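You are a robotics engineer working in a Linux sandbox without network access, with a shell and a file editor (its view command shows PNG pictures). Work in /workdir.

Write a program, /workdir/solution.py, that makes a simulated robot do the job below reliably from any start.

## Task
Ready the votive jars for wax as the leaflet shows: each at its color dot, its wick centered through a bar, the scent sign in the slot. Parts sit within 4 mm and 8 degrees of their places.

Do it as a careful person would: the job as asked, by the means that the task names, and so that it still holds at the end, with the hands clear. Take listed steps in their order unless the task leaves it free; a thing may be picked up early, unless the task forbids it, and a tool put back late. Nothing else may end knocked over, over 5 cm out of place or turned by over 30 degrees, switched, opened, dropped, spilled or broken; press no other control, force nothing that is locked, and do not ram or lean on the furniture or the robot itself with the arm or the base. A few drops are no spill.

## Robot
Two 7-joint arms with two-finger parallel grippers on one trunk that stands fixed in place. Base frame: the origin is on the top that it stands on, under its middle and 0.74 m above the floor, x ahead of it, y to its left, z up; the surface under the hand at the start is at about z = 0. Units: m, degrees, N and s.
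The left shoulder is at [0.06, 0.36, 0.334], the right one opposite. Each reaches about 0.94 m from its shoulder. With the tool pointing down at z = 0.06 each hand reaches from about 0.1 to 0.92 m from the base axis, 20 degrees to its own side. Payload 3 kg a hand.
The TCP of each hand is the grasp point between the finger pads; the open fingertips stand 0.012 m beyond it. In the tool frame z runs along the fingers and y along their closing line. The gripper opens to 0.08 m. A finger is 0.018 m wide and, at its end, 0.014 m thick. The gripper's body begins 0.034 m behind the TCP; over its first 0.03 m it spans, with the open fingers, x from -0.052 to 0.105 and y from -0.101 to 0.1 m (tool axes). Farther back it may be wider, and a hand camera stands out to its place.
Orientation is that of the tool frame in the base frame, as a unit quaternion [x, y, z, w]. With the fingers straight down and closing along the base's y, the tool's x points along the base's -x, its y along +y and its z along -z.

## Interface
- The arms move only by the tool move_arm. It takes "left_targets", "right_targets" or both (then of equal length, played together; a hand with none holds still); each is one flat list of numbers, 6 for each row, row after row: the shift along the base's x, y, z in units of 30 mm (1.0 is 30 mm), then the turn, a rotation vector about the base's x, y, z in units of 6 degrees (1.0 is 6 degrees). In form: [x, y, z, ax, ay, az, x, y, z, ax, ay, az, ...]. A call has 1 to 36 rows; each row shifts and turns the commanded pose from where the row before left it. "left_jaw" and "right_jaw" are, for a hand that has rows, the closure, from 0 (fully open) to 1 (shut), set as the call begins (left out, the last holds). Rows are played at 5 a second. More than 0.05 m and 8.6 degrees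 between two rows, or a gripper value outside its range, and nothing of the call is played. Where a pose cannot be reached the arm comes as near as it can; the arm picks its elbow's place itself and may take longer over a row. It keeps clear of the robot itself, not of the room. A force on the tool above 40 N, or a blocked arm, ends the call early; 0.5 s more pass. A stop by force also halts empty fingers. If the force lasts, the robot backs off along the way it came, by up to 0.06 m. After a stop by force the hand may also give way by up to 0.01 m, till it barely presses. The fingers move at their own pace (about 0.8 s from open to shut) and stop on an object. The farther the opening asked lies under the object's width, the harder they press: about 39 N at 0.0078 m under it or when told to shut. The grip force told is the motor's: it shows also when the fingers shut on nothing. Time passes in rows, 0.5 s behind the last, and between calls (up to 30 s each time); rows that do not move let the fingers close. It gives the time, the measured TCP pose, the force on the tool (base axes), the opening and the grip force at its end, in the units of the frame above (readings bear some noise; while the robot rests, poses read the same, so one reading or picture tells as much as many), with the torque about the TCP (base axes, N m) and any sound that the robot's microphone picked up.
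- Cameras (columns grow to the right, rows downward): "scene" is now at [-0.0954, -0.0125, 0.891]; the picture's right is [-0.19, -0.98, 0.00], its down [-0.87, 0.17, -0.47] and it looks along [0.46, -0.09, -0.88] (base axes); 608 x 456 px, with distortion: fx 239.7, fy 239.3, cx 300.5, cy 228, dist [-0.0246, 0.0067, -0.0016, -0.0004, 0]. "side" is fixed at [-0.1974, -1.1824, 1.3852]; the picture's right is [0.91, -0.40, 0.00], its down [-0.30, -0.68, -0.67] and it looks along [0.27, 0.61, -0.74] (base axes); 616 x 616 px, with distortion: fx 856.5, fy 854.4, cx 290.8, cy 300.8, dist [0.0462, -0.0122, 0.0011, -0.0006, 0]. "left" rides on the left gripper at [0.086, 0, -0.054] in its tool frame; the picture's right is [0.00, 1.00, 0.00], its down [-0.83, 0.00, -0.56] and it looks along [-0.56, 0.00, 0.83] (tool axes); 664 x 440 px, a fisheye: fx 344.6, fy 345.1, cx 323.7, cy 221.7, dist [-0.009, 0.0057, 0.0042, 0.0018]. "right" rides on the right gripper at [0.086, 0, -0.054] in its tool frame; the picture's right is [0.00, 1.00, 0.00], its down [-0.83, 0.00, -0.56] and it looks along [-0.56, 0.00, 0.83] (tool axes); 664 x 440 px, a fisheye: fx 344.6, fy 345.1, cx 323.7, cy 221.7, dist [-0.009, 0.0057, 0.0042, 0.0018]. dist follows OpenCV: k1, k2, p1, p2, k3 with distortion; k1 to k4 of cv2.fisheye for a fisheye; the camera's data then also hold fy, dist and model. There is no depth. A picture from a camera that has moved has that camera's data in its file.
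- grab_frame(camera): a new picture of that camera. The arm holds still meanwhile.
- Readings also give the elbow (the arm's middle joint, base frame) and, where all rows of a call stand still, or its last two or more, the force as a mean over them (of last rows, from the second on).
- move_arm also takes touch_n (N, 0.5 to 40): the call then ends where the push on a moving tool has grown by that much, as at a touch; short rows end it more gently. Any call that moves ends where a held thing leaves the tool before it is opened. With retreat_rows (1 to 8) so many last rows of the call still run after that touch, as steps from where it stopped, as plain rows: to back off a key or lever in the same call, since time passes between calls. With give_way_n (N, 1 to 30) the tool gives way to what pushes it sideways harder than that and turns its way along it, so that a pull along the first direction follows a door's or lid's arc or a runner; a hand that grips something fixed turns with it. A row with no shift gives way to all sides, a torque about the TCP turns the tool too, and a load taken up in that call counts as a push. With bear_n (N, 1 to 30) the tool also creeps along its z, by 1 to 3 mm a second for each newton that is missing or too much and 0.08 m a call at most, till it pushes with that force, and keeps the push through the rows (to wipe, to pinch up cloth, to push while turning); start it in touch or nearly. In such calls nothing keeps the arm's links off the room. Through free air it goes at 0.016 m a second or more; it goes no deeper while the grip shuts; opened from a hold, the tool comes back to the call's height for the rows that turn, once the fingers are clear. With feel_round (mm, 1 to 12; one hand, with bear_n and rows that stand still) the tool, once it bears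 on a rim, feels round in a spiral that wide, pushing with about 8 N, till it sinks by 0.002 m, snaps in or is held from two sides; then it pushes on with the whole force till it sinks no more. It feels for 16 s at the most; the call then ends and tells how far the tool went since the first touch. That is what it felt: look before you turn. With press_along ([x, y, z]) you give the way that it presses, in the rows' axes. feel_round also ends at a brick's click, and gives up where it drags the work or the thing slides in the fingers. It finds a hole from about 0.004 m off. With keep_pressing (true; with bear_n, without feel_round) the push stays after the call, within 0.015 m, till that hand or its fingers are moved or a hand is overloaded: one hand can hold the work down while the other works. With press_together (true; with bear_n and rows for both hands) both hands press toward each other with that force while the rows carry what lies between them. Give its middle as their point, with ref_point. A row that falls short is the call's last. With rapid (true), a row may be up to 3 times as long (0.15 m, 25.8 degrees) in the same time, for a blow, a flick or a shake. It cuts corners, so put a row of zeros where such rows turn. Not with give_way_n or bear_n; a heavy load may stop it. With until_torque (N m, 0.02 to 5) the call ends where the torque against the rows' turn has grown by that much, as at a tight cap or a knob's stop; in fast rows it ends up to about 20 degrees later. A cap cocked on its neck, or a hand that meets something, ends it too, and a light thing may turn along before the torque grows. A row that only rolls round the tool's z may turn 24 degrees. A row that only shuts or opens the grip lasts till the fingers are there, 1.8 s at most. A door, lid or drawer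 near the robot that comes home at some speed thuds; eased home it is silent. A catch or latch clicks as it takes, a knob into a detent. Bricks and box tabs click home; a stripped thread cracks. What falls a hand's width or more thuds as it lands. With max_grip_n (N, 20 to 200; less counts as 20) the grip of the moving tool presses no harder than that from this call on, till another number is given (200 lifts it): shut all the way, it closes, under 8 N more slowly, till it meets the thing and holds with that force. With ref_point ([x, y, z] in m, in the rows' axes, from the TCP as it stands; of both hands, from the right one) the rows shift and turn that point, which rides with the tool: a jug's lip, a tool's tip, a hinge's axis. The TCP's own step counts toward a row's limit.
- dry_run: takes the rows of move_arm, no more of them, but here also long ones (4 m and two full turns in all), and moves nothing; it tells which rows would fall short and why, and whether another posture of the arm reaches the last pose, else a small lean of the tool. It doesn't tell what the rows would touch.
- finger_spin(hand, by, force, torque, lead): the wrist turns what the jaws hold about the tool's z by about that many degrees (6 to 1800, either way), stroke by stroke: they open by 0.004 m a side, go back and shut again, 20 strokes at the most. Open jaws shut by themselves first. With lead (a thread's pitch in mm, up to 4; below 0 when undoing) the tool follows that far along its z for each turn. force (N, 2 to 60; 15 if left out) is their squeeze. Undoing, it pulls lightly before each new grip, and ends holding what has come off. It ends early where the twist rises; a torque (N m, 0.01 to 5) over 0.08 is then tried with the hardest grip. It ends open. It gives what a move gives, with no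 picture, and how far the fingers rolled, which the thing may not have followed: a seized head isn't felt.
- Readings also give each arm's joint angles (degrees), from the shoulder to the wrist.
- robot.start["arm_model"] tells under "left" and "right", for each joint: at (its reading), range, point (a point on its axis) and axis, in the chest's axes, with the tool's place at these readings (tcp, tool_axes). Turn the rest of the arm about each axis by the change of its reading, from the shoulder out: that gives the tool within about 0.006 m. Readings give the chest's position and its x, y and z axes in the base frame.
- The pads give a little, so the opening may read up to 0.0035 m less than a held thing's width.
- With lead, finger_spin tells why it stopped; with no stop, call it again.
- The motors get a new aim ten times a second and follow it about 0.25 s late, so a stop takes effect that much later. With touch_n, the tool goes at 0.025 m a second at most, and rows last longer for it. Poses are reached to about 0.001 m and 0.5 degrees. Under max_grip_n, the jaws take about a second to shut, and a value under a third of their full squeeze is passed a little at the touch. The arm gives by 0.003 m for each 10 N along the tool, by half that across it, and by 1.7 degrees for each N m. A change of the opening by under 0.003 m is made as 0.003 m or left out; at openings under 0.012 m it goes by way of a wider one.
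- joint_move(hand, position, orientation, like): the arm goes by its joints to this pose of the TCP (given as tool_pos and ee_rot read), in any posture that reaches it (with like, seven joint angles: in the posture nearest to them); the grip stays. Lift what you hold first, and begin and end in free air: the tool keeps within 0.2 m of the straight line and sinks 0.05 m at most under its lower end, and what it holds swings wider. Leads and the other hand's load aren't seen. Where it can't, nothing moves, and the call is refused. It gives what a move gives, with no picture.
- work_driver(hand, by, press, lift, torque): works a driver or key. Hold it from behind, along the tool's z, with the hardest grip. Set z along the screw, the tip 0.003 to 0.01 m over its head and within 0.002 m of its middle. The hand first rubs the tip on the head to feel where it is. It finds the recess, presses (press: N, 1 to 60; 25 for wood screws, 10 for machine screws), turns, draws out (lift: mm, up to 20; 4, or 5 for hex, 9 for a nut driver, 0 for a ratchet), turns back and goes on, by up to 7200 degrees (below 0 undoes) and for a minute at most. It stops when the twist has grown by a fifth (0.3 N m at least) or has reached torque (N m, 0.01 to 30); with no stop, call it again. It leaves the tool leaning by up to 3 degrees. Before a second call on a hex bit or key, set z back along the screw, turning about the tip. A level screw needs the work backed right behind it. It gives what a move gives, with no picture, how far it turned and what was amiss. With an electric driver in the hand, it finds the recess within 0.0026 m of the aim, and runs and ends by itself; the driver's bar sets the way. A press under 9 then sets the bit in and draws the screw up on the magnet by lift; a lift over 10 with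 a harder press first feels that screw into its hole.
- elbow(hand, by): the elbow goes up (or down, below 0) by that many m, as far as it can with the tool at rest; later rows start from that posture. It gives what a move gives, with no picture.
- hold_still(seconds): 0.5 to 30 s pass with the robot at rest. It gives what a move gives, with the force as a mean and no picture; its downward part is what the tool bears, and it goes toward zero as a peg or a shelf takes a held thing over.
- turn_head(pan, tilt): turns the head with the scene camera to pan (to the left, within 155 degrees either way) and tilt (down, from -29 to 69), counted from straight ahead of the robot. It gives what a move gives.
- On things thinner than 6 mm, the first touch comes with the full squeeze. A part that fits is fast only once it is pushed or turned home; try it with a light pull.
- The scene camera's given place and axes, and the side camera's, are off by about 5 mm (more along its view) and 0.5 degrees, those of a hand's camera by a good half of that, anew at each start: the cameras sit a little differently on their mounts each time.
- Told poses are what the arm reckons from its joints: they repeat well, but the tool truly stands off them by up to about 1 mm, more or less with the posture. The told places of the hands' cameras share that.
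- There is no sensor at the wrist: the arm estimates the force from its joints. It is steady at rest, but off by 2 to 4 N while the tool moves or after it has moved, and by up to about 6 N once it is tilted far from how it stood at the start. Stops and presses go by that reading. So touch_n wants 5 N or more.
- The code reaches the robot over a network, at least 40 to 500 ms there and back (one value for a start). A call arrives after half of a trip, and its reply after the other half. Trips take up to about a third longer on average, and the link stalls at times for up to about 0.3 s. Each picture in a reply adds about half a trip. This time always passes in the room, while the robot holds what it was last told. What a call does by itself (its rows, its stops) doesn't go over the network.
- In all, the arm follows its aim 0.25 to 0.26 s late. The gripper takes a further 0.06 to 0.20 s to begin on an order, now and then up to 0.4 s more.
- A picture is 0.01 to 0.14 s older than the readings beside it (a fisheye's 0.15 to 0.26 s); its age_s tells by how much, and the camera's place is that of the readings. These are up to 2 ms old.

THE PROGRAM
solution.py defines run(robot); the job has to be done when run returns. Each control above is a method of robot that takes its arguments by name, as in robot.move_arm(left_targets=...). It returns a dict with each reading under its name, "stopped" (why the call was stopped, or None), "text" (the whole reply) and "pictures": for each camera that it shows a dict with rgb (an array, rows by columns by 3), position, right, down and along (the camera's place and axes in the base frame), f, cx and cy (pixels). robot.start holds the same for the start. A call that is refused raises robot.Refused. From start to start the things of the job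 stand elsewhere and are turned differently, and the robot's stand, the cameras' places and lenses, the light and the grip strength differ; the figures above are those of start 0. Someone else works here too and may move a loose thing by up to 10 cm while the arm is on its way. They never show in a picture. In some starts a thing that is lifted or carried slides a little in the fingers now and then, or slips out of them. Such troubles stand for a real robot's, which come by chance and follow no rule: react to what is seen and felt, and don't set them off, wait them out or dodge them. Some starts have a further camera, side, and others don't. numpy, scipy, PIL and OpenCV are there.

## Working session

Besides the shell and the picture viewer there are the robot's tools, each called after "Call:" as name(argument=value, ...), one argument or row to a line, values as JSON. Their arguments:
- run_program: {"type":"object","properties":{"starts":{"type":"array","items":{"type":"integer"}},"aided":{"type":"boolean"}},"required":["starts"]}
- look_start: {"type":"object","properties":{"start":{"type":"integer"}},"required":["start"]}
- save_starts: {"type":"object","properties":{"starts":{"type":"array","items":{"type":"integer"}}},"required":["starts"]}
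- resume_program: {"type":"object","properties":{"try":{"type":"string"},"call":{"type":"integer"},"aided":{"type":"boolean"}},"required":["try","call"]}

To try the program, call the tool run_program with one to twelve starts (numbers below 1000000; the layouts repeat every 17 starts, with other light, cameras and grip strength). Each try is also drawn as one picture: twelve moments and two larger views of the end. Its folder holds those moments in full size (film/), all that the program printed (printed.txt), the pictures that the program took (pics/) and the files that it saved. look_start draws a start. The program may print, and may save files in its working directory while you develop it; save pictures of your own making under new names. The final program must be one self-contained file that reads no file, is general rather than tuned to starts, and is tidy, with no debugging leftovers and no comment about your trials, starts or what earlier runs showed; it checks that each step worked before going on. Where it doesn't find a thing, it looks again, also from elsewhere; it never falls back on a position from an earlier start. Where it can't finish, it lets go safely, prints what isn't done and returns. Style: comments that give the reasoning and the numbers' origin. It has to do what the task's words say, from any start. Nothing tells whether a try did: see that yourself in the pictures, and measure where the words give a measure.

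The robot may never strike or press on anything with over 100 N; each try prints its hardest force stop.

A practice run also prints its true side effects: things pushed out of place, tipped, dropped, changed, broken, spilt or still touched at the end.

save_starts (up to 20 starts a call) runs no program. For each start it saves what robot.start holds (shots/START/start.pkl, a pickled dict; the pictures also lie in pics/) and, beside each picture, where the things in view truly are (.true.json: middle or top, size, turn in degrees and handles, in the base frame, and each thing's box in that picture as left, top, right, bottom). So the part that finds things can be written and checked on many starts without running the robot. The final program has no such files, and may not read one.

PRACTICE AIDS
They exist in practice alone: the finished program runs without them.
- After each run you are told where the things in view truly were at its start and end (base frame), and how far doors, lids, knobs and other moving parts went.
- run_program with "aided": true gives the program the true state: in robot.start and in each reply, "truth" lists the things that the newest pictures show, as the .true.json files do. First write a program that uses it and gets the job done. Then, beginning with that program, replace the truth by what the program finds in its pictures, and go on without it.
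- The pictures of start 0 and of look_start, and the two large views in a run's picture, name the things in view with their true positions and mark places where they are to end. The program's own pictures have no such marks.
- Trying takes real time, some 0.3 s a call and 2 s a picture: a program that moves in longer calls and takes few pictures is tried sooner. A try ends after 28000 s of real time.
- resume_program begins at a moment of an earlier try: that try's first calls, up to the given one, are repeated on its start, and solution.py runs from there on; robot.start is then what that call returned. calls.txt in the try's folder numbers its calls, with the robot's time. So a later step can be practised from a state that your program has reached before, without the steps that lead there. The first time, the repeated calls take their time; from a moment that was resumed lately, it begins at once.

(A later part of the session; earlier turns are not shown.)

```bash
cd /workdir; cat src/40_vision.py
```

```text
# ----------------------------------------------------------------------------
# Seeing. A thing is first sought by its colour, then its outline is fitted to edges.
# ----------------------------------------------------------------------------

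def camera_pose(picture):
    left, _, right = np.linalg.svd(np.array([picture[k] for k in ("right", "down", "along")]).T)
    return pose_of(picture["position"], left @ right)


def ramp(values, low, high):
    return np.clip((values - low) / (high - low), 0, 1)


def colour_maps(image):
    """How much each pixel looks like each material, in a picture where the tray is white.

    Hues are shares of the brightness, so shade changes little. Measured (red, yellow):
    table (0.10, 0.05), bars (0.07, 0.09), amber (0.20, 0.18), green (-0.26, 0.19),
    blue (-0.10, -0.28); the table has a third of the tray's brightness.
    """
    total = image.sum(2) + 0.05
    red, yellow = (image[..., 0] - image[..., 1]) / total, (image[..., 1] - image[..., 2]) / total
    warm, bright = red + yellow, total / 3
    maps = {"amber": ramp(warm, 0.22, 0.30) * ramp(yellow, 0.09, 0.13) * ramp(red, 0.11, 0.15),
            "green": ramp(-red, 0.04, 0.10) * ramp(yellow, 0.0, 0.05) * ramp(-warm, -0.14, -0.08),
            "blue": ramp(-yellow, 0.05, 0.13) * ramp(-warm, 0.10, 0.18),
            "tan": (ramp(yellow - 0.6 * red, 0.012, 0.04) * ramp(red, 0.02, 0.045)
                    * ramp(-red, -0.17, -0.13) * ramp(bright, 0.2, 0.35)),
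            "cream": ramp(-np.hypot(red, yellow), -0.10, -0.06) * ramp(bright, 0.48, 0.62),
            "dark": (ramp(-np.hypot(red + 0.015, yellow + 0.025), -0.09, -0.05)
                     * ramp(-bright, -0.46, -0.36)),
            "olive": ramp(-red, 0.01, 0.04) * ramp(yellow, 0.11, 0.16) * ramp(warm, 0.03, 0.08)}
    # A thin wick is told from the table's sheen by being lighter than what lies round it.
    # Before the tray, which is as light, it only stands out as a thin line.
    blue, greyish = image[..., 2], ramp(-np.hypot(red, yellow), -0.14, -0.09)
    around, beside = (cv2.medianBlur(np.clip(blue * 160, 0, 255).astype(np.uint8), width) / 160
                      for width in (61, 15))
    maps["pale"] = greyish * ramp(blue - np.minimum(around, 0.45), 0.08, 0.2)
    maps["thin"] = greyish * ramp(np.abs(blue - beside), 0.04, 0.12) * ramp(blue, 0.3, 0.42)
    maps["dot"] = np.maximum.reduce([maps[colour] for colour in COLOURS])
    return {name: values.astype(np.float32) for name, values in maps.items()}


def sample(image, pixels):
    flat = np.asarray(pixels, np.float32).reshape(-1, 2)
    rows = np.pad(flat, ((0, -len(flat) % 256 or 256), (0, 0))).reshape(-1, 256, 2)
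    values = cv2.remap(image, rows, None, cv2.INTER_LINEAR, borderMode=cv2.BORDER_REPLICATE)
    return values.reshape(-1, *image.shape[2:])[:len(flat)].reshape(pixels.shape[:-1]
                                                                    + image.shape[2:])


def silhouette(outline, eyes):
    """Which edge points show from which eye, and their outward directions across the view."""
    rays = outline[:, POINT] - eyes[:, None]
    facing = [(rays * outline[:, face]).sum(2) < 0 for face in (FACE, OTHER_FACE)]
    # An edge that runs toward the eye crowds all its points into a few pixels.
    crosswise = np.abs((unit(rays) * outline[:, TANGENT]).sum(2)) < 0.95
    eye, edge = np.nonzero((facing[0] != facing[1]) & crosswise)
    outward = unit(np.cross(outline[edge, TANGENT], rays[eye, edge]))
    return eye, edge, outward * np.sign((outward * outline[edge, OUTWARD]).sum(1))[:, None]


class Camera:
    """What is learnt about a hand's camera during the job."""

    def __init__(self):
        self.mount_error = np.eye(4)    # from the told pose to the true one
        self.white = None               # the tray's colour in its pictures


class View:
    """One fisheye picture, with the robot's solids as they stood when it was taken."""

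    def __init__(self, picture, told, camera, screens):
        self.picture, self.told, self.camera, self.screens = picture, told, camera, screens
        self.focal = np.array([picture["f"], picture["fy"]])
        self.centre = np.array([picture["cx"], picture["cy"]])
        self.size = np.array(picture["rgb"].shape[1::-1])
        # The lens as a table from the angle off the axis to the radius in the picture.
        self.angles = np.linspace(0, 1.4, 700)
        self.radii = self.angles * np.polyval([*picture["dist"][::-1], 1], self.angles ** 2)
        self.grid = np.stack(np.meshgrid(*[np.arange(0, n, 4) for n in self.size]), -1)
        self.free = ~self.covered(screens)
        rgb = picture["rgb"].astype(np.float32)
        if camera.white is None:
            camera.white = self._tray_colour(rgb)
        self.image = cv2.GaussianBlur(rgb / camera.white, (0, 0), 0.7)
        self.maps = colour_maps(self.image)

    def _tray_colour(self, rgb):
        """Tray and leaflet are the lightest things on the table."""
        points = self.on_level(self.grid, 0)
        colours = rgb[::4, ::4][self.free & within_table(points) & (np.abs(points[..., 1]) < 0.45)]
        lightness = colours.min(1)
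        return np.median(colours[lightness > 0.9 * np.percentile(lightness, 96)], 0)

    @property
    def pose(self):
        return self.told @ self.camera.mount_error

    def to_pixels(self, local):
        side = np.hypot(local[..., 0], local[..., 1]) + 1e-12
        radius = np.interp(np.arctan2(side, local[..., 2]), self.angles, self.radii)
        return self.centre + self.focal * local[..., :2] * (radius / side)[..., None]

    def to_rays(self, pixels):
        offsets = (pixels - self.centre) / self.focal
        angle = np.interp(norm(offsets), self.radii, self.angles)[..., None]
        return np.concatenate([unit(offsets) * np.sin(angle), np.cos(angle)], -1)

    def project(self, points):
        return self.to_pixels(apply(inverse(self.pose), points))

    def on_level(self, pixels, z):
        pose = self.pose
        rays = self.to_rays(pixels) @ pose[:3, :3].T
        return pose[:3, 3] + rays * ((z - pose[2, 3]) / np.minimum(rays[..., 2:], -1e-3))

    def inside(self, pixels, margin=4):
        # The picture's corners lie outside the lens's circle.
        return (((pixels > margin) & (pixels < self.size - 1 - margin)).all(-1)
                & (norm((pixels - self.centre) / self.focal) < 1.08))

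    def hidden(self, points, solids):
        return hidden_from(self.pose[:3, 3], points, solids)

    def covered(self, solids):
        """Every fourth pixel: whether one of the solids stands before the table there."""
        points = self.on_level(self.grid, 0).reshape(-1, 3)
        return self.hidden(points, solids).reshape(self.grid.shape[:2])

    def find_edges(self, shape, pose, reach, solids):
        """Seeks the picture's edge within reach (pixels) of each visible point of the outline."""
        relative = inverse(self.pose) @ pose
        _, edge, outward = silhouette(shape.outline, inverse(relative)[None, :3, 3])
        outline = shape.outline[edge]
        pixels = self.to_pixels(apply(relative, outline[:, POINT]))
        own = placed(shape.solids, pose, -0.0006)
        seen = self.inside(pixels) & ~self.hidden(apply(pose, outline[:, POINT]),
                                                  self.screens + solids + own)
        outline, outward, pixels = outline[seen], outward[seen], pixels[seen]
        across = unit(self.to_pixels(apply(relative, outline[:, POINT] + 1e-4 * outward)) - pixels)
        offsets = np.arange(-reach - 3, reach + 3.1, 0.5)
        line = pixels[:, None] + offsets[:, None] * across[:, None]
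        sideways = across[:, None, ::-1] * (1.2, -1.2)
        profile = sum(sample(self.image, line + i * sideways) for i in (-1, 0, 1)) / 3
        likeness = sample(self.maps[shape.colour], line)
        # Slope and colour step at each offset within reach, and one more on either side.
        slope = norm(profile[:, 7:-3] - profile[:, 3:-7])
        inner = np.maximum.reduce([likeness[:, i:i - 10] for i in (0, 2, 4)])
        step = (inner - likeness[:, 10:])[:, 1:-1]
        before, here, after = slope[:, :-2], slope[:, 1:-1], slope[:, 2:]
        offsets = offsets[6:-6]
        # The grain of the pictures makes slopes up to about 0.03.
        merit = ((here >= before) & (here > after) & (here > 0.03)) * here / (here + 0.06)
        merit = merit * np.clip(0.5 + step * (outline[:, INSET, 2:] > 0), 0.25, None)
        best = (merit * np.exp(-(offsets / reach) ** 2)).argmax(1)
        pick = np.arange(len(best)), best
        # A parabola through the steepest sample and its neighbours places the edge between them.
        bend = np.minimum((before - 2 * here + after)[pick], -1e-9)
        offset = offsets[best] + 0.25 * (before - after)[pick] / bend
        found = merit[pick] > 0.05
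        rays = self.to_rays(pixels + offset[:, None] * across)
        normals = unit(np.cross(outline[:, TANGENT] @ relative[:3, :3].T, rays))
        normals *= np.sign((normals @ relative[:3, :3] * outward).sum(1))[:, None]
        inner, outer = [sample(self.maps[shape.colour], self.to_pixels(apply(
            relative, outline[:, POINT] + outward * by))) for by in (-outline[:, INSET, 2:], 0.003)]
        return Edges(outline[found, POINT], normals[found], offset[found], len(outline),
                     (inner - outer)[outline[:, INSET, 2] > 0])


class Patches:
    """Where a view shows a colour, apart from what the robot and the known solids cover."""

    def __init__(self, view, colour, solids):
        self.view, self.likeness = view, view.maps[colour]
        self.free = (view.free & ~view.covered(placed(solids, np.eye(4), 0.002))).astype(np.float32)
        # The blurred rim of a known thing must not pass for a thin one.
        clear = np.pad(cv2.resize(self.free, None, fx=4, fy=4)[1:, 1:] > 0.99, (0, 1))
        self.unclaimed = self.likeness * clear[:view.size[1], :view.size[0]]
        self._grown = {}

    def shows(self, pixels):
        return self.view.inside(pixels) & (sample(self.free, pixels / 4) > 0.9)

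    def grown(self, radius):
        if radius not in self._grown:
            disc = cv2.getStructuringElement(cv2.MORPH_ELLIPSE, (2 * radius + 1,) * 2)
            self._grown[radius] = cv2.dilate(self.unclaimed, disc)
        return self._grown[radius]

    def match(self, shape, poses, slack):
        """For each pose, the summed step of colour across the outline, and the points seen.

        With slack, the outline may be off by about that much.
        """
        outline, view = shape.outline[shape.outline[:, INSET, 2] > 0][::3], self.view
        relative = inverse(view.pose) @ poses
        eyes = -np.einsum("nji,nj->ni", relative[:, :3, :3], relative[:, :3, 3])
        which, edge, outward = silhouette(outline, eyes)
        points = np.einsum("nij,nj->ni", relative[which, :3, :3], outline[edge, POINT])
        points += relative[which, :3, 3]
        outward = np.einsum("nij,nj->ni", relative[which, :3, :3], outward)
        inner = view.to_pixels(points - outward * outline[edge, INSET, 2:])
        outer = view.to_pixels(points + outward * (0.002 + slack))
        grow = round(view.focal[0] * slack / np.median(norm(relative[:, :3, 3])))
        seen = self.shows(outer)
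        step = (sample(self.grown(grow), inner) - sample(self.likeness, outer)) * seen
        return np.bincount(which, step, len(poses)), np.bincount(which, seen, len(poses))


# Points of a shape, the planes through the camera in which the picture shows them, how far
# (pixels) from where they were expected, how many were sought, and the steps of colour there.
Edges = collections.namedtuple("Edges", "points normals offsets sought steps")
# A fitted pose, the share of its visible outline that lies on edges, the mean step of
# colour across it, and how many points of it were visible.
Fit = collections.namedtuple("Fit", "pose sharp colour points")


def within_table(points):
    """The part of the table that the arms can work on."""
    return (points[..., 0] > -0.03) & (points[..., 0] < 0.72) & (np.abs(points[..., 1]) < 0.85)


def fit_outline(shape, pose, views, solids, slack, frame=None, reaches=(5, 3, 2, 2), camera=None):
    """Least squares of the outline against the views' edges.

    slack holds what is expected of the pose's error: three shifts (m) and three turns
    (degrees) in the given frame. With camera, that camera's mount is fitted too.
    """
    frame = shift(*apply(pose, shape.middle)) if frame is None else frame
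    # After the pose come the pixels by which blur and glare make the thing look larger all
    # round, and the mount, which is told to about 4 mm and half a degree.
    spread = np.r_[slack[:3], np.radians(slack[3:]), 0.5, [0.004] * 3, np.radians([0.5] * 3)]
    count = 13 if camera else 7
    total = np.zeros(13)
    if camera:
        total[7:] = np.r_[camera.mount_error[:3, 3],
                          Rotation.from_matrix(camera.mount_error[:3, :3]).as_rotvec()]
    for reach in reaches:
        found = [view.find_edges(shape, pose, reach, solids) for view in views]
        for _ in range(3):
            matrix, vector = np.diag(spread ** -2.0), -total / spread ** 2
            for view, edges in zip(views, found):
                local = apply(inverse(view.pose) @ pose, edges.points)
                normals = edges.normals * (view.focal[0] / norm(local))[:, None]
                misses = (normals * local).sum(1) + total[6]
                to_frame = inverse(frame) @ view.pose
                turned = normals @ to_frame[:3, :3].T
                slopes = np.c_[turned, np.cross(apply(to_frame, local), turned),
                               np.ones(len(local)), -normals, -np.cross(local, normals)]
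                slopes[:, 7:] *= view.camera is camera
                # Neighbouring edge points err together, so each counts as good to a pixel.
                weights = 1 / (1 + (misses / (0.3 * reach)) ** 2)
                matrix += slopes.T @ (slopes * weights[:, None])
                vector -= slopes.T @ (misses * weights)
            step = np.linalg.solve(matrix[:count, :count], vector[:count])
            total[:count] += step
            pose = frame @ nudge(step) @ inverse(frame) @ pose
            if camera:
                camera.mount_error = nudge(total[7:])
    return rate(shape, pose, views, solids)


def rate(shape, pose, views, solids):
    found = [view.find_edges(shape, pose, 2, solids) for view in views]
    sought = sum(edges.sought for edges in found)
    offsets = np.concatenate([edges.offsets for edges in found])
    # Blur and glare may make it look larger or smaller all round, by about half a pixel.
    bias = np.clip(offsets.sum() / (len(offsets) + 1), -0.5, 0.5)
    sharp = (np.abs(offsets - bias) < 1.2).sum() / max(sought, 1)
    steps = np.concatenate([edges.steps for edges in found])
    return Fit(pose, sharp, steps.sum() / max(len(steps), 1), sought)


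def colour_scores(shape, poses, patches, slack):
    steps, counts = np.hstack([np.sum([each.match(shape, part, slack) for each in patches], 0)
                               for part in np.array_split(poses, 1 + len(poses) // 3000)])
    # A pose that shows little should not win by a few lucky points.
    return steps / (counts + 3 + 3 * len(patches))


def shaken(shape, poses, slack, random):
    """The poses, each shifted and turned about its middle at random by about slack."""
    steps, result = random.normal(size=(len(poses), 6)) * slack, poses.copy()
    turns = Rotation.from_rotvec(steps[:, 3:], degrees=True).as_matrix()
    result[:, :3, :3] = turns @ poses[:, :3, :3]
    result[:, :3, 3] += steps[:, :3] + (poses - result)[:, :3, :3] @ shape.middle
    return result


def climb(shape, poses, patches, slack, crowd=150):
    """The best match in colour near the given poses, by ever closer random trials."""
    # Colour doesn't tell a millimetre, so what is known that well is left as it is.
    random, slack = np.random.default_rng(0), slack * (slack > 0.001)
    for scale in (1, 0.6, 0.35, 0.2, 0.1):
        parents = poses[random.integers(len(poses), size=crowd)]
        trials = np.concatenate([poses, shaken(shape, parents, slack * scale, random)])
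        scores = colour_scores(shape, trials, patches, min(0.006, max(slack[:3]) * scale / 2))
        poses = trials[np.argsort(-scores)[:6]]
    return poses[0]


def quality(fit):
    """A thing in plain view gets 1.0 to 1.4, an outline laid at random about 0.5."""
    return fit.sharp + fit.colour / 2


def evidence(fit):
    """Grows with the length of outline explained."""
    return fit.points * (quality(fit) - 0.5)


def is_sure(fit):
    """Before the cream tray, glass and wicks make hardly any step of colour.

    The fewer points show, the better they have to fit.
    """
    return fit.points > 3 and max(quality(fit), fit.sharp) > 0.74 + 1 / (fit.points + 1)


def is_gone(fit):
    """Stray edges meet up to a third of the outline of a thing that isn't there."""
    return fit.sharp < 0.4


def likeliest(expected, other):
    """The expected fit, unless the other one is clearly better, and not by hiding a poor part."""
    shows_enough = other.points > 0.6 * expected.points and evidence(other) > evidence(expected)
    return other if shows_enough and quality(other) > quality(expected) + 0.1 else expected


def follow(shape, pose, views, solids, slack):
    """Fits a shape that is expected near a pose."""
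    patches = [Patches(view, shape.colour, []) for view in views]
    return likeliest(*(fit_outline(shape, start, views, solids, slack, reaches=(8, 5, 3, 2))
                       for start in (pose, climb(shape, pose[None], patches, slack))))


def fit_held(shape, expected, tool, view, solids):
    """Fits a held thing. Between the pads it can only slide and turn about the closing line."""
    firm = [fit_outline(shape, expected, [view], solids,
                        np.array([5e-4, 0.001, 5e-4, 0.5, 0.5, 0.5]), tool, (reach, 3, 2))
            for reach in (3, 7)]
    slides = [tool @ turn("y", angle) @ inverse(tool) for angle in (0, -4, 4, -9, 9)]
    slides += [shift(z=-0.004) @ slide for slide in slides[:3]]
    slides += [shift(*x * tool[:3, 0]) for x in (-0.003, 0.003)]
    slid = [fit_outline(shape, slide @ expected, [view], solids,
                        np.array([0.002, 0.001, 0.002, 0.5, 4, 0.5]), tool, reaches=(7, 4, 3, 2))
            for slide in slides]
    # Most of the outline would slide along itself; what runs along the closing line tells.
    telling = copy.copy(shape)
    telling.outline = shape.outline[np.abs(
        shape.outline[:, TANGENT] @ expected[:3, :3].T @ tool[:3, 1]) > 0.7]

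    def merit(fit):
        part = rate(telling, fit.pose, [view], solids)
        distance, angle = shape.error(fit.pose, expected)
        return (quality(fit) + part.sharp * part.points / (part.points + 2)
                - 20 * distance - angle / 60)

    firm, best = max(firm, key=merit), max(slid, key=merit)
    if merit(best) > merit(firm) + 0.1: note('held?', firm, round(merit(firm),2), best, round(merit(best),2))
    has_slid = is_sure(best) and best.points >= 15 and merit(best) > merit(firm) + 0.15
    return best if has_slid else firm


def flat_slack(shape, pose, shift_by, turn_by):
    """The slack of a thing that lies on a level top, whose height the arm tells to 1 mm."""
    stands = shape.is_round and abs(pose[2, 2]) > 0.9
    return np.array([shift_by, shift_by, 0.0007, 0.1, 0.1, 0.01 if stands else turn_by])


def at_height_of(pose, fit):
    """A top's height is known better than it is seen: small changes would only add up."""
    rise = (fit.pose - pose)[2, 3]
    return fit._replace(pose=shift(z=-rise) @ fit.pose) if abs(rise) < 0.002 else fit


def candidates_at_rest(shape, rest, patches, level, area):
    """Poses of a shape in one of its rests, wherever the views show the colour of its spot."""
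    spot, places = rest.spot + level * UP, []
    for each in patches:
        view = each.view
        width = 1 + round(view.focal[0] * shape.spot_size / (view.pose[2, 3] - spot[2]))
        small = cv2.morphologyEx(each.unclaimed, cv2.MORPH_TOPHAT, np.ones((width, width)))
        places.append(view.on_level(np.argwhere(small > 0.5)[:, ::-1], spot[2]))
    places, cell = np.vstack(places), max(0.005, shape.spot_size / 10)
    places = np.unique((places[area(places), :2] / cell).round(), axis=0) * cell
    places, votes = np.c_[places, np.full(len(places), spot[2])], 0
    # Most of the views that show a place have to show the colour there.
    for each in patches:
        pixels = each.view.project(places)
        votes += each.shows(pixels) * (sample(each.grown(4), pixels) - 0.5)
    spun = np.array([turn("z", yaw) @ shift(-spot[0], -spot[1], level) @ rest.pose
                     for yaw in range(0, rest.period or 1, 15)])
    poses = np.repeat(spun[None], (votes > 0).sum(), 0)
    poses[:, :, :2, 3] += places[votes > 0, None, :2]
    return poses.reshape(-1, 4, 4)


def settled(shape, flat, views, solids):
    """The level fit, unless it is poor, the thing touches another, and a leaning fit is better."""
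    if (flat.sharp > 0.8 or len(views) < 2
            or clearance(flat.pose[None], shape.solids, solids, 0.01)[0] > 0.006):
        return flat
    about, fits = shift(*apply(flat.pose, shape.middle)), []
    for tilt in [np.eye(4)] + [shift(z=0.002) @ turn(axis, angle)
                               for axis in "xy" for angle in (-10, 10)]:
        fits.append(fit_outline(shape, about @ tilt @ inverse(about) @ flat.pose, views, solids,
                                np.array([0.003] * 3 + [6, 6, 3]), reaches=(8, 5, 3, 2)))
    return likeliest(flat, max(fits, key=quality))


def best_fit_near(shape, poses, rests, scores, patches, solids):
    """Tries each way of lying among the poses, the usual one first, and each end for end."""
    views, fits = [each.view for each in patches], []
    reach = max(0.004, shape.spot_size / 15)
    for index in range(len(shape.rests)):
        own = np.where(rests == index, scores, -1)
        best = [poses[i] for i in np.argsort(-own)[:12] if own[i] > 0.5 * scores.max()]
        trials = []
        for pose in best[:1] + [pose for pose in best if apart(pose, best[0])[1] > 60][:1]:
            slack = flat_slack(shape, pose, reach, 8)
            trials.append(fit_outline(shape, climb(shape, pose[None], patches, slack, crowd=60),
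                                      views, solids, slack))
        if trials:
            fit = at_height_of(best[0], max(trials, key=evidence))
            may_lean = shape.grips and quality(fit) > 0.6
            fits.append(settled(shape, fit, views, solids) if may_lean else fit)
    return functools.reduce(likeliest, fits)


def search(shape, views, solids, count=1, level=0.0, area=within_table):
    """Up to count fits of a shape at rest on a level top, apart from the known solids."""
    spots = [Patches(view, shape.spot_colour, solids) for view in views]
    groups = [candidates_at_rest(shape, rest, spots, level, area) for rest in shape.rests]
    rests = np.repeat(np.arange(len(groups)), [len(group) for group in groups])
    poses, plain, doubtful, scores = np.concatenate(groups), [], [], None
    for _ in range(count + 3):
        if scores is None and len(poses):
            patches = [Patches(view, shape.colour, solids) for view in views]
            scores = colour_scores(shape, poses, patches, max(0.004, shape.spot_size / 20))
            poses, rests, scores = (values[scores > 0.2] for values in (poses, rests, scores))
        if not len(poses):
            break
        # Poses that overlap the best one are rivals for the same patch of colour.
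        frames = poses @ shape.solids[0].pose
        best = frames[scores.argmax()]
        near = clearance(poses, shape.solids[:1], placed(shape.solids[:1], poses[scores.argmax()]),
                         0.02) < 0.012
        keep = ~near | (norm((frames - best)[:, :3, 3]) > 0.02)
        fit = best_fit_near(shape, poses[near], rests[near], scores[near], patches, solids)
        poses, rests, scores = poses[keep], rests[keep], scores[keep]
        if quality(fit) > 1:
            # What it covers is spoken for, so the other poses are scored anew.
            plain.append(fit)
            solids, scores = solids + placed(shape.solids, fit.pose), None
        elif is_sure(fit) and fit.colour > 0.1 and fit.points >= 15:
            doubtful.append(fit)
    # A doubtful fit counts only if it has a place and a colour of its own.
    found = sorted(plain, key=evidence, reverse=True)
    for fit in sorted(doubtful, key=evidence, reverse=True):
        patches = [Patches(view, shape.colour, solids) for view in views]
        if colour_scores(shape, fit.pose[None], patches, 0.002)[0] > 0.2 and all(
                clearance(fit.pose[None], shape.solids, placed(shape.solids, other.pose), 0.01)[0]
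                > -0.001 for other in found):
            found.append(fit)
            solids = solids + placed(shape.solids, fit.pose)
    return found[:count]


def candidates_anyhow(shape, patches, solids, centre):
    """Poses, in any attitude near a point, that fill room where the views agree on the colour."""
    cell, random = 0.004, np.random.default_rng(0)
    corner, counts = np.r_[centre[:2] - 0.18, 0.002], np.array([90, 90, 30])
    points, votes = corner + cell * np.indices(counts).reshape(3, -1).T, 0
    for each in patches:
        pixels = each.view.project(points)
        seen = each.shows(pixels) & ~each.view.hidden(points, solids)
        votes += seen * (2 * sample(each.grown(3), pixels) - 1)
    anchors, votes = points[votes > 1.2], votes.reshape(counts)
    if not len(anchors):
        return np.zeros((0, 4, 4))
    core = np.vstack([apply(solid.pose, solid.samples) for solid in shape.solids])
    core = shape.middle + 0.9 * (core[::max(1, len(core) // 20)] - shape.middle)

    def score(poses):
        cells = ((apply(poses, core) - corner) / cell).round().astype(int)
        within = cells.clip(0, counts - 1)
        return np.where((cells == within).all(2), votes[tuple(within.T)].T, -1).mean(1)

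    poses = np.tile(np.eye(4), (60000, 1, 1))
    poses[:, :3, :3] = Rotation.from_quat(random.normal(size=(len(poses), 4))).as_matrix()
    poses[:, :3, 3] = random.choice(anchors, len(poses)) - np.einsum(
        "nij,nj->ni", poses[:, :3, :3], random.choice(core, len(poses)))
    poses = poses[np.argsort(-score(poses))[:400]]
    for scale in (1, 1, 0.6, 0.6, 0.3, 0.3):
        slack = scale * np.array([0.005] * 3 + [10] * 3)
        trials = np.array([poses] + [shaken(shape, poses, slack, random) for _ in range(30)])
        poses = trials[np.argmax([score(each) for each in trials], 0), np.arange(len(poses))]
    return poses[np.argsort(-score(poses))]


def search_anyhow(shape, views, solids, masks, centre):
    """The best fit, if any, of a shape that has fallen on or against other things near a point.

    Colour is disregarded where one of the masks (solids) shows.
    """
    if shape is WICK:
        shape = copy.copy(shape)
        shape.colour = "thin"
    patches = [Patches(view, shape.colour, masks) for view in views]
    slack, random, fits = np.array([0.003] * 3 + [5] * 3), np.random.default_rng(0), []

    def fitted(pose):
        return fit_outline(shape, pose, views, solids, slack, reaches=(8, 5, 3, 2))

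    def touches(pose, play):
        return clearance(pose[None], shape.solids, solids, 0.02)[0] < play

    poses = list(candidates_anyhow(shape, patches, solids, centre))
    while poses and len(fits) < 16:
        first = poses[0]
        if touches(first, 0.008):
            fits.append(fitted(climb(shape, first[None], patches, slack, crowd=60)))
        poses = [pose for pose in poses if np.any(np.greater(shape.error(pose, first), (0.01, 20)))]
    # Colour tells where it is better than which way round, so the edges have the last word.
    flips = [shift(*shape.middle) @ turn(axis, angle) @ shift(*-shape.middle)
             for axis in "xy" for angle in range(45, 360, 45)]
    for _ in range(3 if fits else 0):
        fits += map(fitted, max(fits, key=evidence).pose @ flips)
        copies = np.array([max(fits, key=evidence).pose] * 16)
        fits += map(fitted, shaken(shape, copies, slack, random))
    fits = [fit for fit in fits if is_sure(fit) and fit.points > 40 and touches(fit.pose, 0.004)]
    return sorted(fits, key=evidence)[-1:]


def sprig_up(pose, views, solids):
    """The sign's outline is the same upside down, but its green sprig is in the upper half."""
    sprig = [(x, 0, z) for x in (-0.005, 0, 0.005) for z in np.arange(0.036, 0.055, 0.003)]

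    def greenness(trial):
        points = apply(trial, sprig)
        return sum(sample(view.maps["green"], view.project(points))
                   @ ~view.hidden(points, solids + view.screens) for view in views)

    return max((pose, pose @ shift(z=SIGN_HEIGHT) @ turn("y", 180)), key=greenness)
```

```bash
cd /workdir; cat src/30_shapes.py; cat dev/spy.py; cat dev/sum.py; cat dev/k4.py
```

```text
# ----------------------------------------------------------------------------
# The things' shapes, measured from close pictures. Each has its origin under its middle.
# ----------------------------------------------------------------------------

COLOURS = ("amber", "green", "blue")
TRAY_TOP, RECESS_FLOOR, RECESS_SPACING = 0.022, 0.010, 0.100
DOT_X, SLOT_X, SLOT_FLOOR = -0.0413, 0.0583, 0.010     # from the recesses, away from the robot
JAR_RADIUS, JAR_HEIGHT, JAR_FLOOR = 0.027, 0.062, 0.008
WICK_HEIGHT, WICK_RADIUS, TAB_RADIUS = 0.090, 0.0016, 0.010
BAR_LENGTH, BAR_WIDTH, BAR_HEIGHT, BAR_NOTCH = 0.084, 0.018, 0.014, 0.004
SIGN_LENGTH, SIGN_THICKNESS, SIGN_HEIGHT, SIGN_IN_BLOCK = 0.080, 0.005, 0.060, 0.008
SIGN_FACING = turn("z", -90)                            # as it stands in the slot
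UP = np.array([0.0, 0.0, 1.0])

# An outline is a stack of edge points, each with these six rows. An edge shows where just
# one of its two faces looks at the camera. The thing's colour is expected at INSET inside it.
POINT, TANGENT, FACE, OTHER_FACE, OUTWARD, INSET = range(6)


def rectangle(xs, ys):
    return np.array([(xs[i], ys[j], 0) for i, j in ((0, 0), (1, 0), (1, 1), (0, 1))], float)


def border(corners, spacing):
    """Points along a counterclockwise polygon, with its direction and outward normal."""
    for start, end in zip(corners, np.roll(corners, -1, 0)):
        count, along = math.ceil(norm(end - start) / spacing), unit(end - start)
        for share in (np.arange(count) + 0.5) / count:
            yield start + share * (end - start), along, np.cross(along, UP)


def prism(corners, zs, spacing, inset):
    edges = [(point + z * UP, along, side, cap, side + cap, inset * UP)
             for point, along, side in border(corners, spacing)
             for z, cap in zip(zs, (-UP, UP))]
    sides = np.cross(unit(np.roll(corners, -1, 0) - corners), UP)
    count = int((zs[1] - zs[0]) / spacing)
    edges += [(corner + (zs[0] + (zs[1] - zs[0]) * (i + 0.5) / count) * UP, UP, before, after,
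               before + after, inset * UP)
              for corner, before, after in zip(corners, np.roll(sides, 1, 0), sides)
              for i in range(count)]
    return np.array(edges)


def mark(corners, z, spacing, inset):
    """The border of a hole or a print in a face that looks up."""
    return np.array([(point + z * UP, along, UP, 0 * UP, -side, inset * UP)
                     for point, along, side in border(corners, spacing)])


def moved(outline, pose):
    result = outline.copy()
    result[:, :INSET] = outline[:, :INSET] @ pose[:3, :3].T
    result[:, POINT] += pose[:3, 3]
    return result


# A way of lying on the table: the pose, the turn after which it looks the same (0: any),
# how many regrips it is from the usual way, and a point that then shows the thing's colour.
Rest = collections.namedtuple("Rest", "pose period steps spot", defaults=[0, None])
# A way of holding: the tool's pose in the thing's frame, the width held, and a cost.
Grip = collections.namedtuple("Grip", "pose width cost")
PAD = np.array([(x, 0, z) for x in np.linspace(-0.008, 0.008, 17)
                for z in np.linspace(-0.005, 0.011, 17)])


class Shape:
    """What room a kind of thing takes, what it looks like, and how it lies and is held.

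    It is sought at patches of spot_colour that are at most spot_size across. Turned about
    its z by any multiple of symmetry (degrees), it is the same thing.
    """

    def __init__(self, name, colour, solids, outline, rests=(), spot_size=0.0, symmetry=360,
                 spot_colour=None):
        self.name, self.colour, self.solids = name, colour, solids
        self.outline = np.concatenate(outline)
        self.middle = solids[0].pose[:3, 3]
        self.rests = [rest._replace(spot=apply(rest.pose, rest.spot or self.middle))
                      for rest in rests]
        self.spot_size, self.spot_colour = spot_size, spot_colour or colour
        self.is_round = symmetry < 90
        self.spins = np.array([turn("z", angle) for angle in range(0, 360, symmetry)])
        self.spin_costs = np.zeros(len(self.spins))
        self.grips = []

    def add_grips(self, frame, width, cost, backs, step=15):
        """Grips that close along the frame's y, coming from all round it.

        The TCP stays back from the frame's origin by one of backs. A grip costs the more, the
        less the pads cover, the more it leans from the upright, and the less the camera sees.
        """
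        grips = []
        for angle, back in itertools.product(range(step - 180, 181, step), backs):
            pose = frame @ turn("y", angle) @ pose_of(axes=TOOL_DOWN) @ shift(z=-back)
            pad = apply(pose, PAD)
            cover = np.mean(np.min([solid.distance(pad) for solid in self.solids], 0) < 0)
            if cover and clearance(pose[None], HAND_BODY, self.solids, 0.01)[0] > 0.004:
                shown = share_in_view(apply(inverse(pose), self.outline[::4, POINT]), width)
                grips.append((pose, cover, cost + (min(abs(angle), 90) / 60) ** 2
                              + 3 * max(0, 0.5 - shown)))
        most = max(cover for _, cover, _ in grips)
        self.grips += [Grip(pose, width, price + 0.6 * (1 - cover / most))
                       for pose, cover, price in grips if cover > 0.22 * most]

    def nearest(self, pose, reference):
        """Of the poses that are the same thing, the one turned least from the reference."""
        relative = pose[:3, :3].T @ reference[:3, :3]
        angle = heading((relative[0, 0] + relative[1, 1], relative[1, 0] - relative[0, 1]))
        step = 360 / len(self.spins)
        return pose @ turn("z", angle if self.is_round else step * round(angle / step))

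    def error(self, pose, goal):
        """Distance of the middle and angle between two poses of it."""
        return (norm(apply(pose, self.middle) - apply(goal, self.middle)),
                apart(pose, self.nearest(goal, pose))[1])

    def rest_of(self, pose):
        """The way of lying that is nearest to a pose, told by how its axes stand to the upright."""
        def unlikeness(rest):
            sides = 0 if self.is_round else norm(np.abs(pose[2, :2]) - np.abs(rest.pose[2, :2]))
            return sides + abs(pose[2, 2] - rest.pose[2, 2]) + rest.steps * 1e-3

        return min(self.rests, key=unlikeness)


def jar_shape(colour):
    # The glass looks grey toward its outline, so its colour is sought well inside.
    # Its rim is a lighter ring, whose two borders are edges without a change of colour.
    outline = [prism(ring(36) * JAR_RADIUS, (0, JAR_HEIGHT), 0.008, 0.008),
               mark(ring(36) * JAR_RADIUS, JAR_HEIGHT, 1, 0),
               mark(ring(36) * 0.024, JAR_HEIGHT, 1, 0)]
    rests = [Rest(np.eye(4), 0), Rest(shift(z=JAR_RADIUS) @ turn("y", 90), 360, 1),
             Rest(shift(z=JAR_HEIGHT) @ turn("y", 180), 0, 2)]
    jar = Shape(f"{colour} jar", colour, [cylinder(JAR_RADIUS, (0, JAR_HEIGHT))], outline,
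                rests, 0.075, 15)
    jar.add_grips(shift(z=JAR_HEIGHT - 0.012), 2 * JAR_RADIUS, 0, [0])
    jar.add_grips(shift(z=0.012), 2 * JAR_RADIUS, 0.5, [0])
    return jar


def wick_shape():
    # The stem's foot is hidden in a collar on the tab.
    stem = prism(ring(10) * WICK_RADIUS, (0.008, WICK_HEIGHT), 0.005, WICK_RADIUS)
    outline = [stem[stem[:, POINT, 2] > 0.009], prism(ring(20) * TAB_RADIUS, (0, 0.001), 1, 0.003)]
    # Lying, it rests on its tab's rim and its tip.
    lean = math.degrees(math.asin((TAB_RADIUS - WICK_RADIUS) / WICK_HEIGHT))
    rests = [Rest(np.eye(4), 0, 0, (0, 0, 0)),
             Rest(shift(z=TAB_RADIUS) @ turn("y", 90 + lean), 360, 1)]
    solids = [cylinder(WICK_RADIUS, (0, WICK_HEIGHT)), cylinder(TAB_RADIUS, (0, 0.001))]
    wick = Shape("wick", "pale", solids, outline, rests, 0.03, 15)
    wick.add_grips(shift(z=WICK_HEIGHT - 0.009), 2 * WICK_RADIUS, 0, [0])
    # A lying wick is 3 to 8 mm off the table, so only the fingers' very ends get round it.
    for z, cost in ((0.048, 1), (0.024, 1.5), (0.068, 1.5)):
        wick.add_grips(shift(z=z), 2 * WICK_RADIUS, cost, np.arange(0.009, 0.016, 0.0015), step=10)
    return wick


def bar_shape():
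    half, foot, notch = BAR_LENGTH / 2, 0.030, 0.0275
    profile = np.array([(-half, 0), (-foot, 0), (-notch, BAR_NOTCH), (notch, BAR_NOTCH),
                        (foot, 0), (half, 0), (half, BAR_HEIGHT), (-half, BAR_HEIGHT)])
    body = prism(np.pad(profile, ((0, 0), (0, 1))), (-BAR_WIDTH / 2, BAR_WIDTH / 2), 0.0045, 0.004)
    # The hole is 5 mm wide on top, and sunk to 12 mm underneath.
    outline = [moved(body, turn("x", 90)), mark(ring(12) * 0.0025, BAR_HEIGHT, 1, 0.002),
               moved(mark(ring(16) * 0.006, -BAR_NOTCH, 1, 0.002), turn("x", 180))]
    rests = [Rest(np.eye(4), 180), Rest(shift(z=half) @ turn("y", 90), 360, 1),
             Rest(shift(z=BAR_WIDTH / 2) @ turn("x", 90), 360, 2),
             Rest(shift(z=BAR_HEIGHT) @ turn("x", 180), 180, 2)]
    ys = (-BAR_WIDTH / 2, BAR_WIDTH / 2)
    solids = [box((-half, half), ys, (BAR_NOTCH, BAR_HEIGHT))]
    solids += [box((side * foot, side * half), ys, (0, BAR_NOTCH)) for side in (-1, 1)]
    bar = Shape("bar", "tan", solids, outline, rests, 0.045, 180)
    for x in (0, -0.014, 0.014, -0.026, 0.026, -0.036, 0.036):
        # Held by its top 4 mm only, it has little to spare if it slides.
        for cost, backs in ((0, [0.004, 0.0095]), (0.9, [0.0125])):
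            bar.add_grips(shift(x, 0, 0.009), BAR_WIDTH, cost + 15 * abs(x), backs)
    for x, side in itertools.product((-0.034, 0.034), (-90, 90)):
        bar.add_grips(shift(x, 0, BAR_HEIGHT / 2) @ turn("x", side), BAR_HEIGHT, 1, [0.003, 0.008])
    return bar


def plain_box(name, colour, size, spacing, inset, spot_size, other_rests=()):
    xs, ys, zs = (-size[0] / 2, size[0] / 2), (-size[1] / 2, size[1] / 2), (0, size[2])
    return Shape(name, colour, [box(xs, ys, zs)], [prism(rectangle(xs, ys), zs, spacing, inset)],
                 [Rest(np.eye(4), 180), *other_rests], spot_size, 180)


def sign_shape():
    fallen = [Rest(shift(z=SIGN_LENGTH / 2) @ turn("y", 90), 360, 1),
              Rest(shift(z=SIGN_THICKNESS / 2) @ turn("x", -90), 180, 2),
              Rest(shift(z=SIGN_HEIGHT) @ turn("y", 180), 180, 2)]
    sign = plain_box("sign", "dark", (SIGN_LENGTH, SIGN_THICKNESS, SIGN_HEIGHT), 0.004, 0.002, 0.08,
                     fallen)
    # Both faces bear the print. Still, the one that was in front stays there if that is easy.
    sign.spin_costs[1] = 1.2
    # The hand's camera has it edge-on. Only its short edges then tell where it is, so these
    # get more points, and a grip costs more if it doesn't show one of the lower two.
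    short = sign.outline[np.abs(sign.outline[:, TANGENT, 1]) > 0.9]
    sign.outline = np.vstack([sign.outline] + [moved(short, shift(y=y)) for y in (-4e-4, 4e-4)])
    for x in (0, -0.022, 0.022, -0.031, 0.031):
        sign.add_grips(shift(x, 0, SIGN_HEIGHT), SIGN_THICKNESS, 10 * abs(x),
                       [-0.003, 0.001, 0.004])
    for index, grip in enumerate(sign.grips):
        foot = (math.copysign(SIGN_LENGTH / 2, grip.pose[0, 0]), 0, 0)
        beyond = (grip.pose @ CAMERA_MOUNT)[0, 3] / foot[0] > 1.4
        if not (beyond and share_in_view(apply(inverse(grip.pose), [foot]), grip.width)):
            sign.grips[index] = grip._replace(cost=grip.cost + 1.2)
    # Lying flat, it is taken across its long edges with the fingers' very ends.
    for x, side in itertools.product((0.018, 0.03), (-90, 90)):
        sign.add_grips(shift(x, 0, SIGN_HEIGHT / 2) @ turn("x", side), SIGN_HEIGHT, 1.5,
                       np.arange(0.0105, 0.015, 0.001), step=10)
    return sign


def tray_shape():
    xs, ys = (-0.0522, 0.0747), (-0.150, 0.150)
    body = prism(rectangle(xs, ys), (0, TRAY_TOP), 0.008, 0.004)
    # The foot's edge lies in the tray's own shadow; only the top's edges are sharp.
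    outline = [body[body[:, OTHER_FACE, 2] > 0.5],
               mark(rectangle((SLOT_X - 0.00315, SLOT_X + 0.00315), (-0.041, 0.041)),
                    TRAY_TOP, 0.005, 0.003)]
    outline += [mark(ring(16) * 0.007 + (DOT_X, i * RECESS_SPACING, 0), TRAY_TOP, 1, 0.002)
                for i in (-1, 0, 1)]
    lugs = box((-0.011, 0.011), (-0.169, 0.169), (0, 0.005))
    return Shape("tray", "cream", [box(xs, ys, (0, TRAY_TOP)), lugs], outline,
                 [Rest(np.eye(4), 360, 0, (DOT_X, 0, TRAY_TOP))], 0.02, spot_colour="dot")


def leaflet_shape():
    """A board that leans back at 60 degrees from its origin, on a foot and a prop."""
    lean, xs, ys = turn("y", -60.2), (0, 0.305), (-0.21, 0.21)
    board = prism(rectangle(xs, ys), (-0.004, 0), 0.015, 0.004)
    solids = [box(xs, ys, (-0.05, 0)).at(lean), box((0.002, 0.195), ys, (0, 0.006)),
              box((0.1, 0.195), ys, (0, 0.17))]
    return Shape("leaflet", "cream", solids, [moved(board[board[:, OTHER_FACE, 2] > 0.5], lean)])


JARS = {colour: jar_shape(colour) for colour in COLOURS}
JAR_WALL = [box((0.024, JAR_RADIUS), (-0.008, 0.008), (0, JAR_HEIGHT)).at(turn("z", angle))
            for angle in range(0, 360, 30)]
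WICK, BAR, SIGN = wick_shape(), bar_shape(), sign_shape()
TRAY, LEAFLET = tray_shape(), leaflet_shape()
BLOCK = plain_box("sign block", "tan", (0.094, 0.032, 0.026), 0.005, 0.004, 0.06)
WAX_BOX = plain_box("wax box", "tan", (0.16, 0.10, 0.14), 0.012, 0.006, 0.2)
TIN = Shape("oil tin", "olive", [cylinder(0.035, (0, 0.11))],
            [prism(ring(24) * 0.035, (0, 0.11), 0.01, 0.016)], [Rest(np.eye(4), 0)], 0.1)


import pickle, time
class Spy:
    def __init__(s, robot): s.r=robot; s.start=robot.start; s.log=[]; s.last=robot.start; s.truth=[]; s.tag=''; s.calls=0; s.held=None; s.Refused=robot.Refused
    def watch(s,h):
        arm=JOB.bench.arms[HANDS.index(h)]
        if not arm.load: s.held=None; return
        key=KEYS.get(arm.load.shape.name,arm.load.shape.name.split()[0]); T=[t for t in s.truth if key in t['name']]
        if not T: note('TRUE load not in view'); return
        t=min(T,key=lambda t:norm(arm.pose[:3,3]-t['centre'])); q=apply(inverse(arm.pose),np.array(t['centre']))
        if s.held is not None and norm(q-s.held)>0.0018: note('TRUE slide',key,np.round(arm.pose[:3,:3]@(q-s.held)*1000,1),'tilt',t['tilt'],'at',np.array(t['centre']))
        s.held=q
    def __getattr__(s, name):
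        f=getattr(s.r,name)
        def g(**kw):
            r=f(**kw); s.calls+=1
            if name=='grab_frame':
                s.truth=r.get('truth') or []
                s.log.append((s.tag,kw['camera'],r['pictures'][kw['camera']],dict({k:v for k,v in s.last.items() if k not in('pictures','text')},truth=s.truth)))
                s.watch(kw['camera'])
            elif name!='dry_run': s.last=r
            return r
        return g
KEYS={'wick':'tabbed','bar':'wick bar','sign':'scent sign','oil tin':'tin','wax box':'soy','sign block':'block'}
def true_err(truth,shape,pose):
    key=KEYS.get(shape.name,shape.name.split()[0]); T=[t for t in truth if key in t['name']]
    if not T: return '(no truth)'
    c=apply(pose,(0.0965,0,.133) if shape is LEAFLET else (0,0,0.007) if shape is BAR else shape.middle); t=min(T,key=lambda t:norm(c-t['centre']))
    return f"err{np.round((c-t['centre'])*1000,1)}"+('' if shape.is_round else f" y{wrap(heading(pose[:3,0])-t['yaw'],90):.1f}")+f" t{angle_between(pose[:3,2],UP):.0f}/{t['tilt']}"
# compact summary of run folders
import sys,re,glob
for d in sys.argv[1:]:
    for f in sorted(glob.glob(f'/workdir/runs/{d}*/notes.txt'),key=lambda f:int(re.search(r'start(\d+)',f).group(1))):
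        L=open(f).read().splitlines(); print('==',f.split('/')[-2],'plans',sum(' plan ' in l for l in L))
        for l in L:
            bad=any(k in l for k in ('TROUBLE','noway','UNSURE','END','TRUE')) or ('SLID' in l and 'load2' not in l)
            m=re.search(r'err\[([^\]]*)\]',l)
            if m and max(abs(float(x)) for x in m.group(1).split())>3: bad=True
            if bad: print('  ',re.sub(r' cpu\d+','',l)[:150])
from k3 import *
import sys
def jac(arm,q):
    T,P,A=fk(arm,q); return np.vstack([np.cross(A,T[:3,3]-P).T,A.T]),T,P
def lat(arm,q):
    T,P,A=fk(arm,q); w=P[4]-P[1]; return np.cross(unit(w*(1,1,0)),P[3]-P[1])[2]
def self_motion(arm,q,G,stop,sign):
    for _ in range(200):
        if stop(q): break
        J,T,P=jac(arm,q); n=np.linalg.svd(J)[2][-1]; n=n*sign(q,n)
        q=follow(arm,q+3*n,[G])[-1]
    return q
def elbow_up(arm,q,G):
    return self_motion(arm,q,G,lambda q:abs(lat(arm,q))<0.06,lambda q,n:np.sign(fk(arm,q+n)[1][3][2]-fk(arm,q)[1][3][2]))
def reset(arm,q,G):
    like=np.r_[q[0]+q[2],q[1]*np.cos(np.radians(q[2])),0,q[3:]]
    e=follow(arm,like,[G]*4)[-1]
    dev=max(norm(fk(arm,q+(e-q)*s)[0][:3,3]-G[:3,3]) for s in (.3,.5,.7))
    return e,dev
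def sequences():
    for f in sorted(glob.glob('/workdir/runs/03[1-5]*/log.pkl')):
        L=pickle.load(open(f,'rb'))
        for k,h in enumerate(HANDS):
            seq=[]
            for tag,cam,pic,r in L:
                G=pose_of(r[h+'_tool_pos'],Rotation.from_quat(r[h+'_ee_rot']).as_matrix())
                if not seq or apart(G,seq[-1][0])[0]>0.07 or apart(G,seq[-1][0])[1]>15: seq.append((G,r[h+'_joint angles']))
            yield f.split('/')[-2],k,seq
for T in [float(a) for a in sys.argv[1:]]:
    worst=[];nup=njm=ntr=0;devs=[]
    for name,k,seq in list(sequences())[::2 if T>900 else 1]:
        arm=bench.arms[k]; q=np.array(seq[0][1],float)
        for (a,_),(b,_) in zip(seq,seq[1:]):
            ntr+=1
            if abs(q[2])>T:
                if abs(lat(arm,q))>0.06: q=elbow_up(arm,q,a); nup+=1
                if abs(q[2])>T: q,d=reset(arm,q,a); njm+=1; devs.append(d)
            A,B=arm._polar(a),arm._polar(b); A2,B2=A.copy(),B.copy(); A2[2]=max(A[2],0.17); B2[2]=max(B[2],0.17)
            poses=np.concatenate([arm._leg(x,y,0.03,6) for x,y in ((A,A2),(A2,B2),(B2,B))])
            Q=follow(arm,q,poses); q=Q[-1]
            E=np.array([fk(arm,x)[1][3] for x in Q[::2]])
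            worst.append((abs(Q[:,2]).max(),max(abs(lat(arm,x)) for x in Q[::2])*1000,(abs(E[:,1]).max()-0.36)*1000))
    W=np.array(worst)
    print('T',T,'travels',ntr,'up',nup,'jm',njm,'dev mm',np.round(np.sort(devs)[-5:]*1000))
    for i,n in enumerate(('j3','lat','out')): print(' ',n,np.percentile(W[:,i],[50,90,99,100]))
```

```bash
cd /workdir/dev; time python3 k4.py 30 999 2>&1 | tail -12; cat /workdir/runs/036_start106/printed.txt | head -30; ls /workdir/runs | tail -30; cat e11.py | head -60
```

```text
T 30.0 travels 1174 up 38 jm 77 dev mm [11. 11. 11. 19. 70.]
  j3 [ 18.7  30.5  59.8 109.9]
  lat [ 29.7  62.6 129.9 236. ]
  out [ -7.2  51.9  99.7 169.6]
T 999.0 travels 664 up 0 jm 0 dev mm []
  j3 [ 26.2 115.2 162.  180.3]
  lat [ 48.1 139.5 243.6 265.5]
  out [-28.9  46.  190.  244.2]
Trying again, since no way was found to put the wick in the green jar.
Trying again, since the left hand ended 18 mm and 2 degrees off its goal (stopped in row 16 (left hand): the force on the tool passed its limit at 96 N (the readings are from after the stop); the commanded pose is now the measured one).
Trying again, since the left hand ended 9 mm and 4 degrees off its goal (no stop).
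Trying again, since the left hand ended 8 mm and 5 degrees off its goal (stopped in row 1 (left hand): the force on the tool passed its limit at 46 N (the readings are from after the stop); the commanded pose is now the measured one).
Trying again, since the left hand ended 11 mm and 3 degrees off its goal (no stop).
Trying again, since the left hand ended 9 mm and 5 degrees off its goal (stopped in row 1 (left hand): the force on the tool passed its limit at 48 N (the readings are from after the stop); the commanded pose is now the measured one).
Trying again, since the left hand ended 10 mm and 3 degrees off its goal (no stop).
Trying again, since the left hand ended 10 mm and 4 degrees off its goal (stopped in row 1 (left hand): the force on the tool passed its limit at 49 N (the readings are from after the stop); the commanded pose is now the measured one).
Trying again, since the left hand ended 9 mm and 3 degrees off its goal (no stop).
Trying again, since the left hand ended 9 mm and 5 degrees off its goal (stopped in row 1 (left hand): the force on the tool passed its limit at 51 N (the readings are from after the stop); the commanded pose is now the measured one).
Giving up, since the left hand ended 11 mm and 3 degrees off its goal (no stop).
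Not done: wick in the green jar, bar on the green jar.
034_start85
035_start68
035_start73
035_start74
035_start75
035_start76
035_start77
036_start100
036_start101
036_start102
036_start103
036_start104
036_start105
036_start106
036_start107
036_start108
036_start109
036_start110
036_start111
037_start106
038_start70
039_start106
040_start106
041_start106
042_start107
044_start107
045_start0
045_start1
045_start3
045_start90
def note(*a): pass
def run(robot):
    np.set_printoptions(suppress=True,linewidth=200,precision=3)
    job=Job(robot); b=job.bench; b.unseen=[ANY_PART,ANY_LEAFLET]; b.clear_the_view()
    arm=b.arms[1]; h=arm.hand
    def show(tag):
        r=b.readings
        arm.pose=pose_of(arm.reading('tool_pos'),Rotation.from_quat(arm.reading('ee_rot')).as_matrix())
        print(tag,r['clock'],arm.reading('tool_pos'),arm.reading('joint angles'),arm.reading('elbow'),r.get('stopped'))
    show('park')
    r=robot.dry_run(right_targets=[1,0,0,0,0,0]); print(r)
    b.readings=robot.elbow(hand=h,by=0.3); show('up'); print(b.readings['text'][:300])
    b.readings=robot.elbow(hand=h,by=-0.1); show('down'); print(b.readings['text'][:300])
    b.readings=robot.elbow(hand=h,by=0.3); show('up')
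    b.readings=robot.elbow(hand=h,by=-0.1); show('down')
    P=arm.parking_pose
    b.readings=robot.joint_move(hand=h,position=P[:3,3].tolist(),orientation=Rotation.from_matrix(P[:3,:3]).as_quat().tolist(),like=[0,-25,0,114,0,121,0]); show('jm'); print(b.readings['text'][:400])
    b.unseen=[ANY_PART]
    G=tool_poses((0.236,0.276,0.2,0,15,0))[0]
    arm.travel(G); show('far')
    for k in range(4):
        arm.slide(shift(z=-0.02)@arm.pose); show('lower')
    b.readings=robot.elbow(hand=h,by=0.3); show('up')
    arm.slide(shift(z=0.08)@arm.pose); show('rise')
    b.readings=robot.elbow(hand=h,by=0.3); show('up')
    b.readings=robot.elbow(hand=h,by=-0.1); show('down')
    arm.travel(tool_poses((0.35,0,0.2,0,15,0))[0]); show('mid')
    b.readings=robot.elbow(hand=h,by=0.3); show('up')
    arm.travel(tool_poses((0.35,-0.4,0.2,0,15,0))[0]); show('near')
    b.readings=robot.elbow(hand=h,by=0.3); show('up')
    for k in range(3):
        arm.play(np.zeros((10,6))); show('rest')
    arm.park(); show('park')
real	0m42.048s
user	0m40.556s
sys	0m1.465s
```

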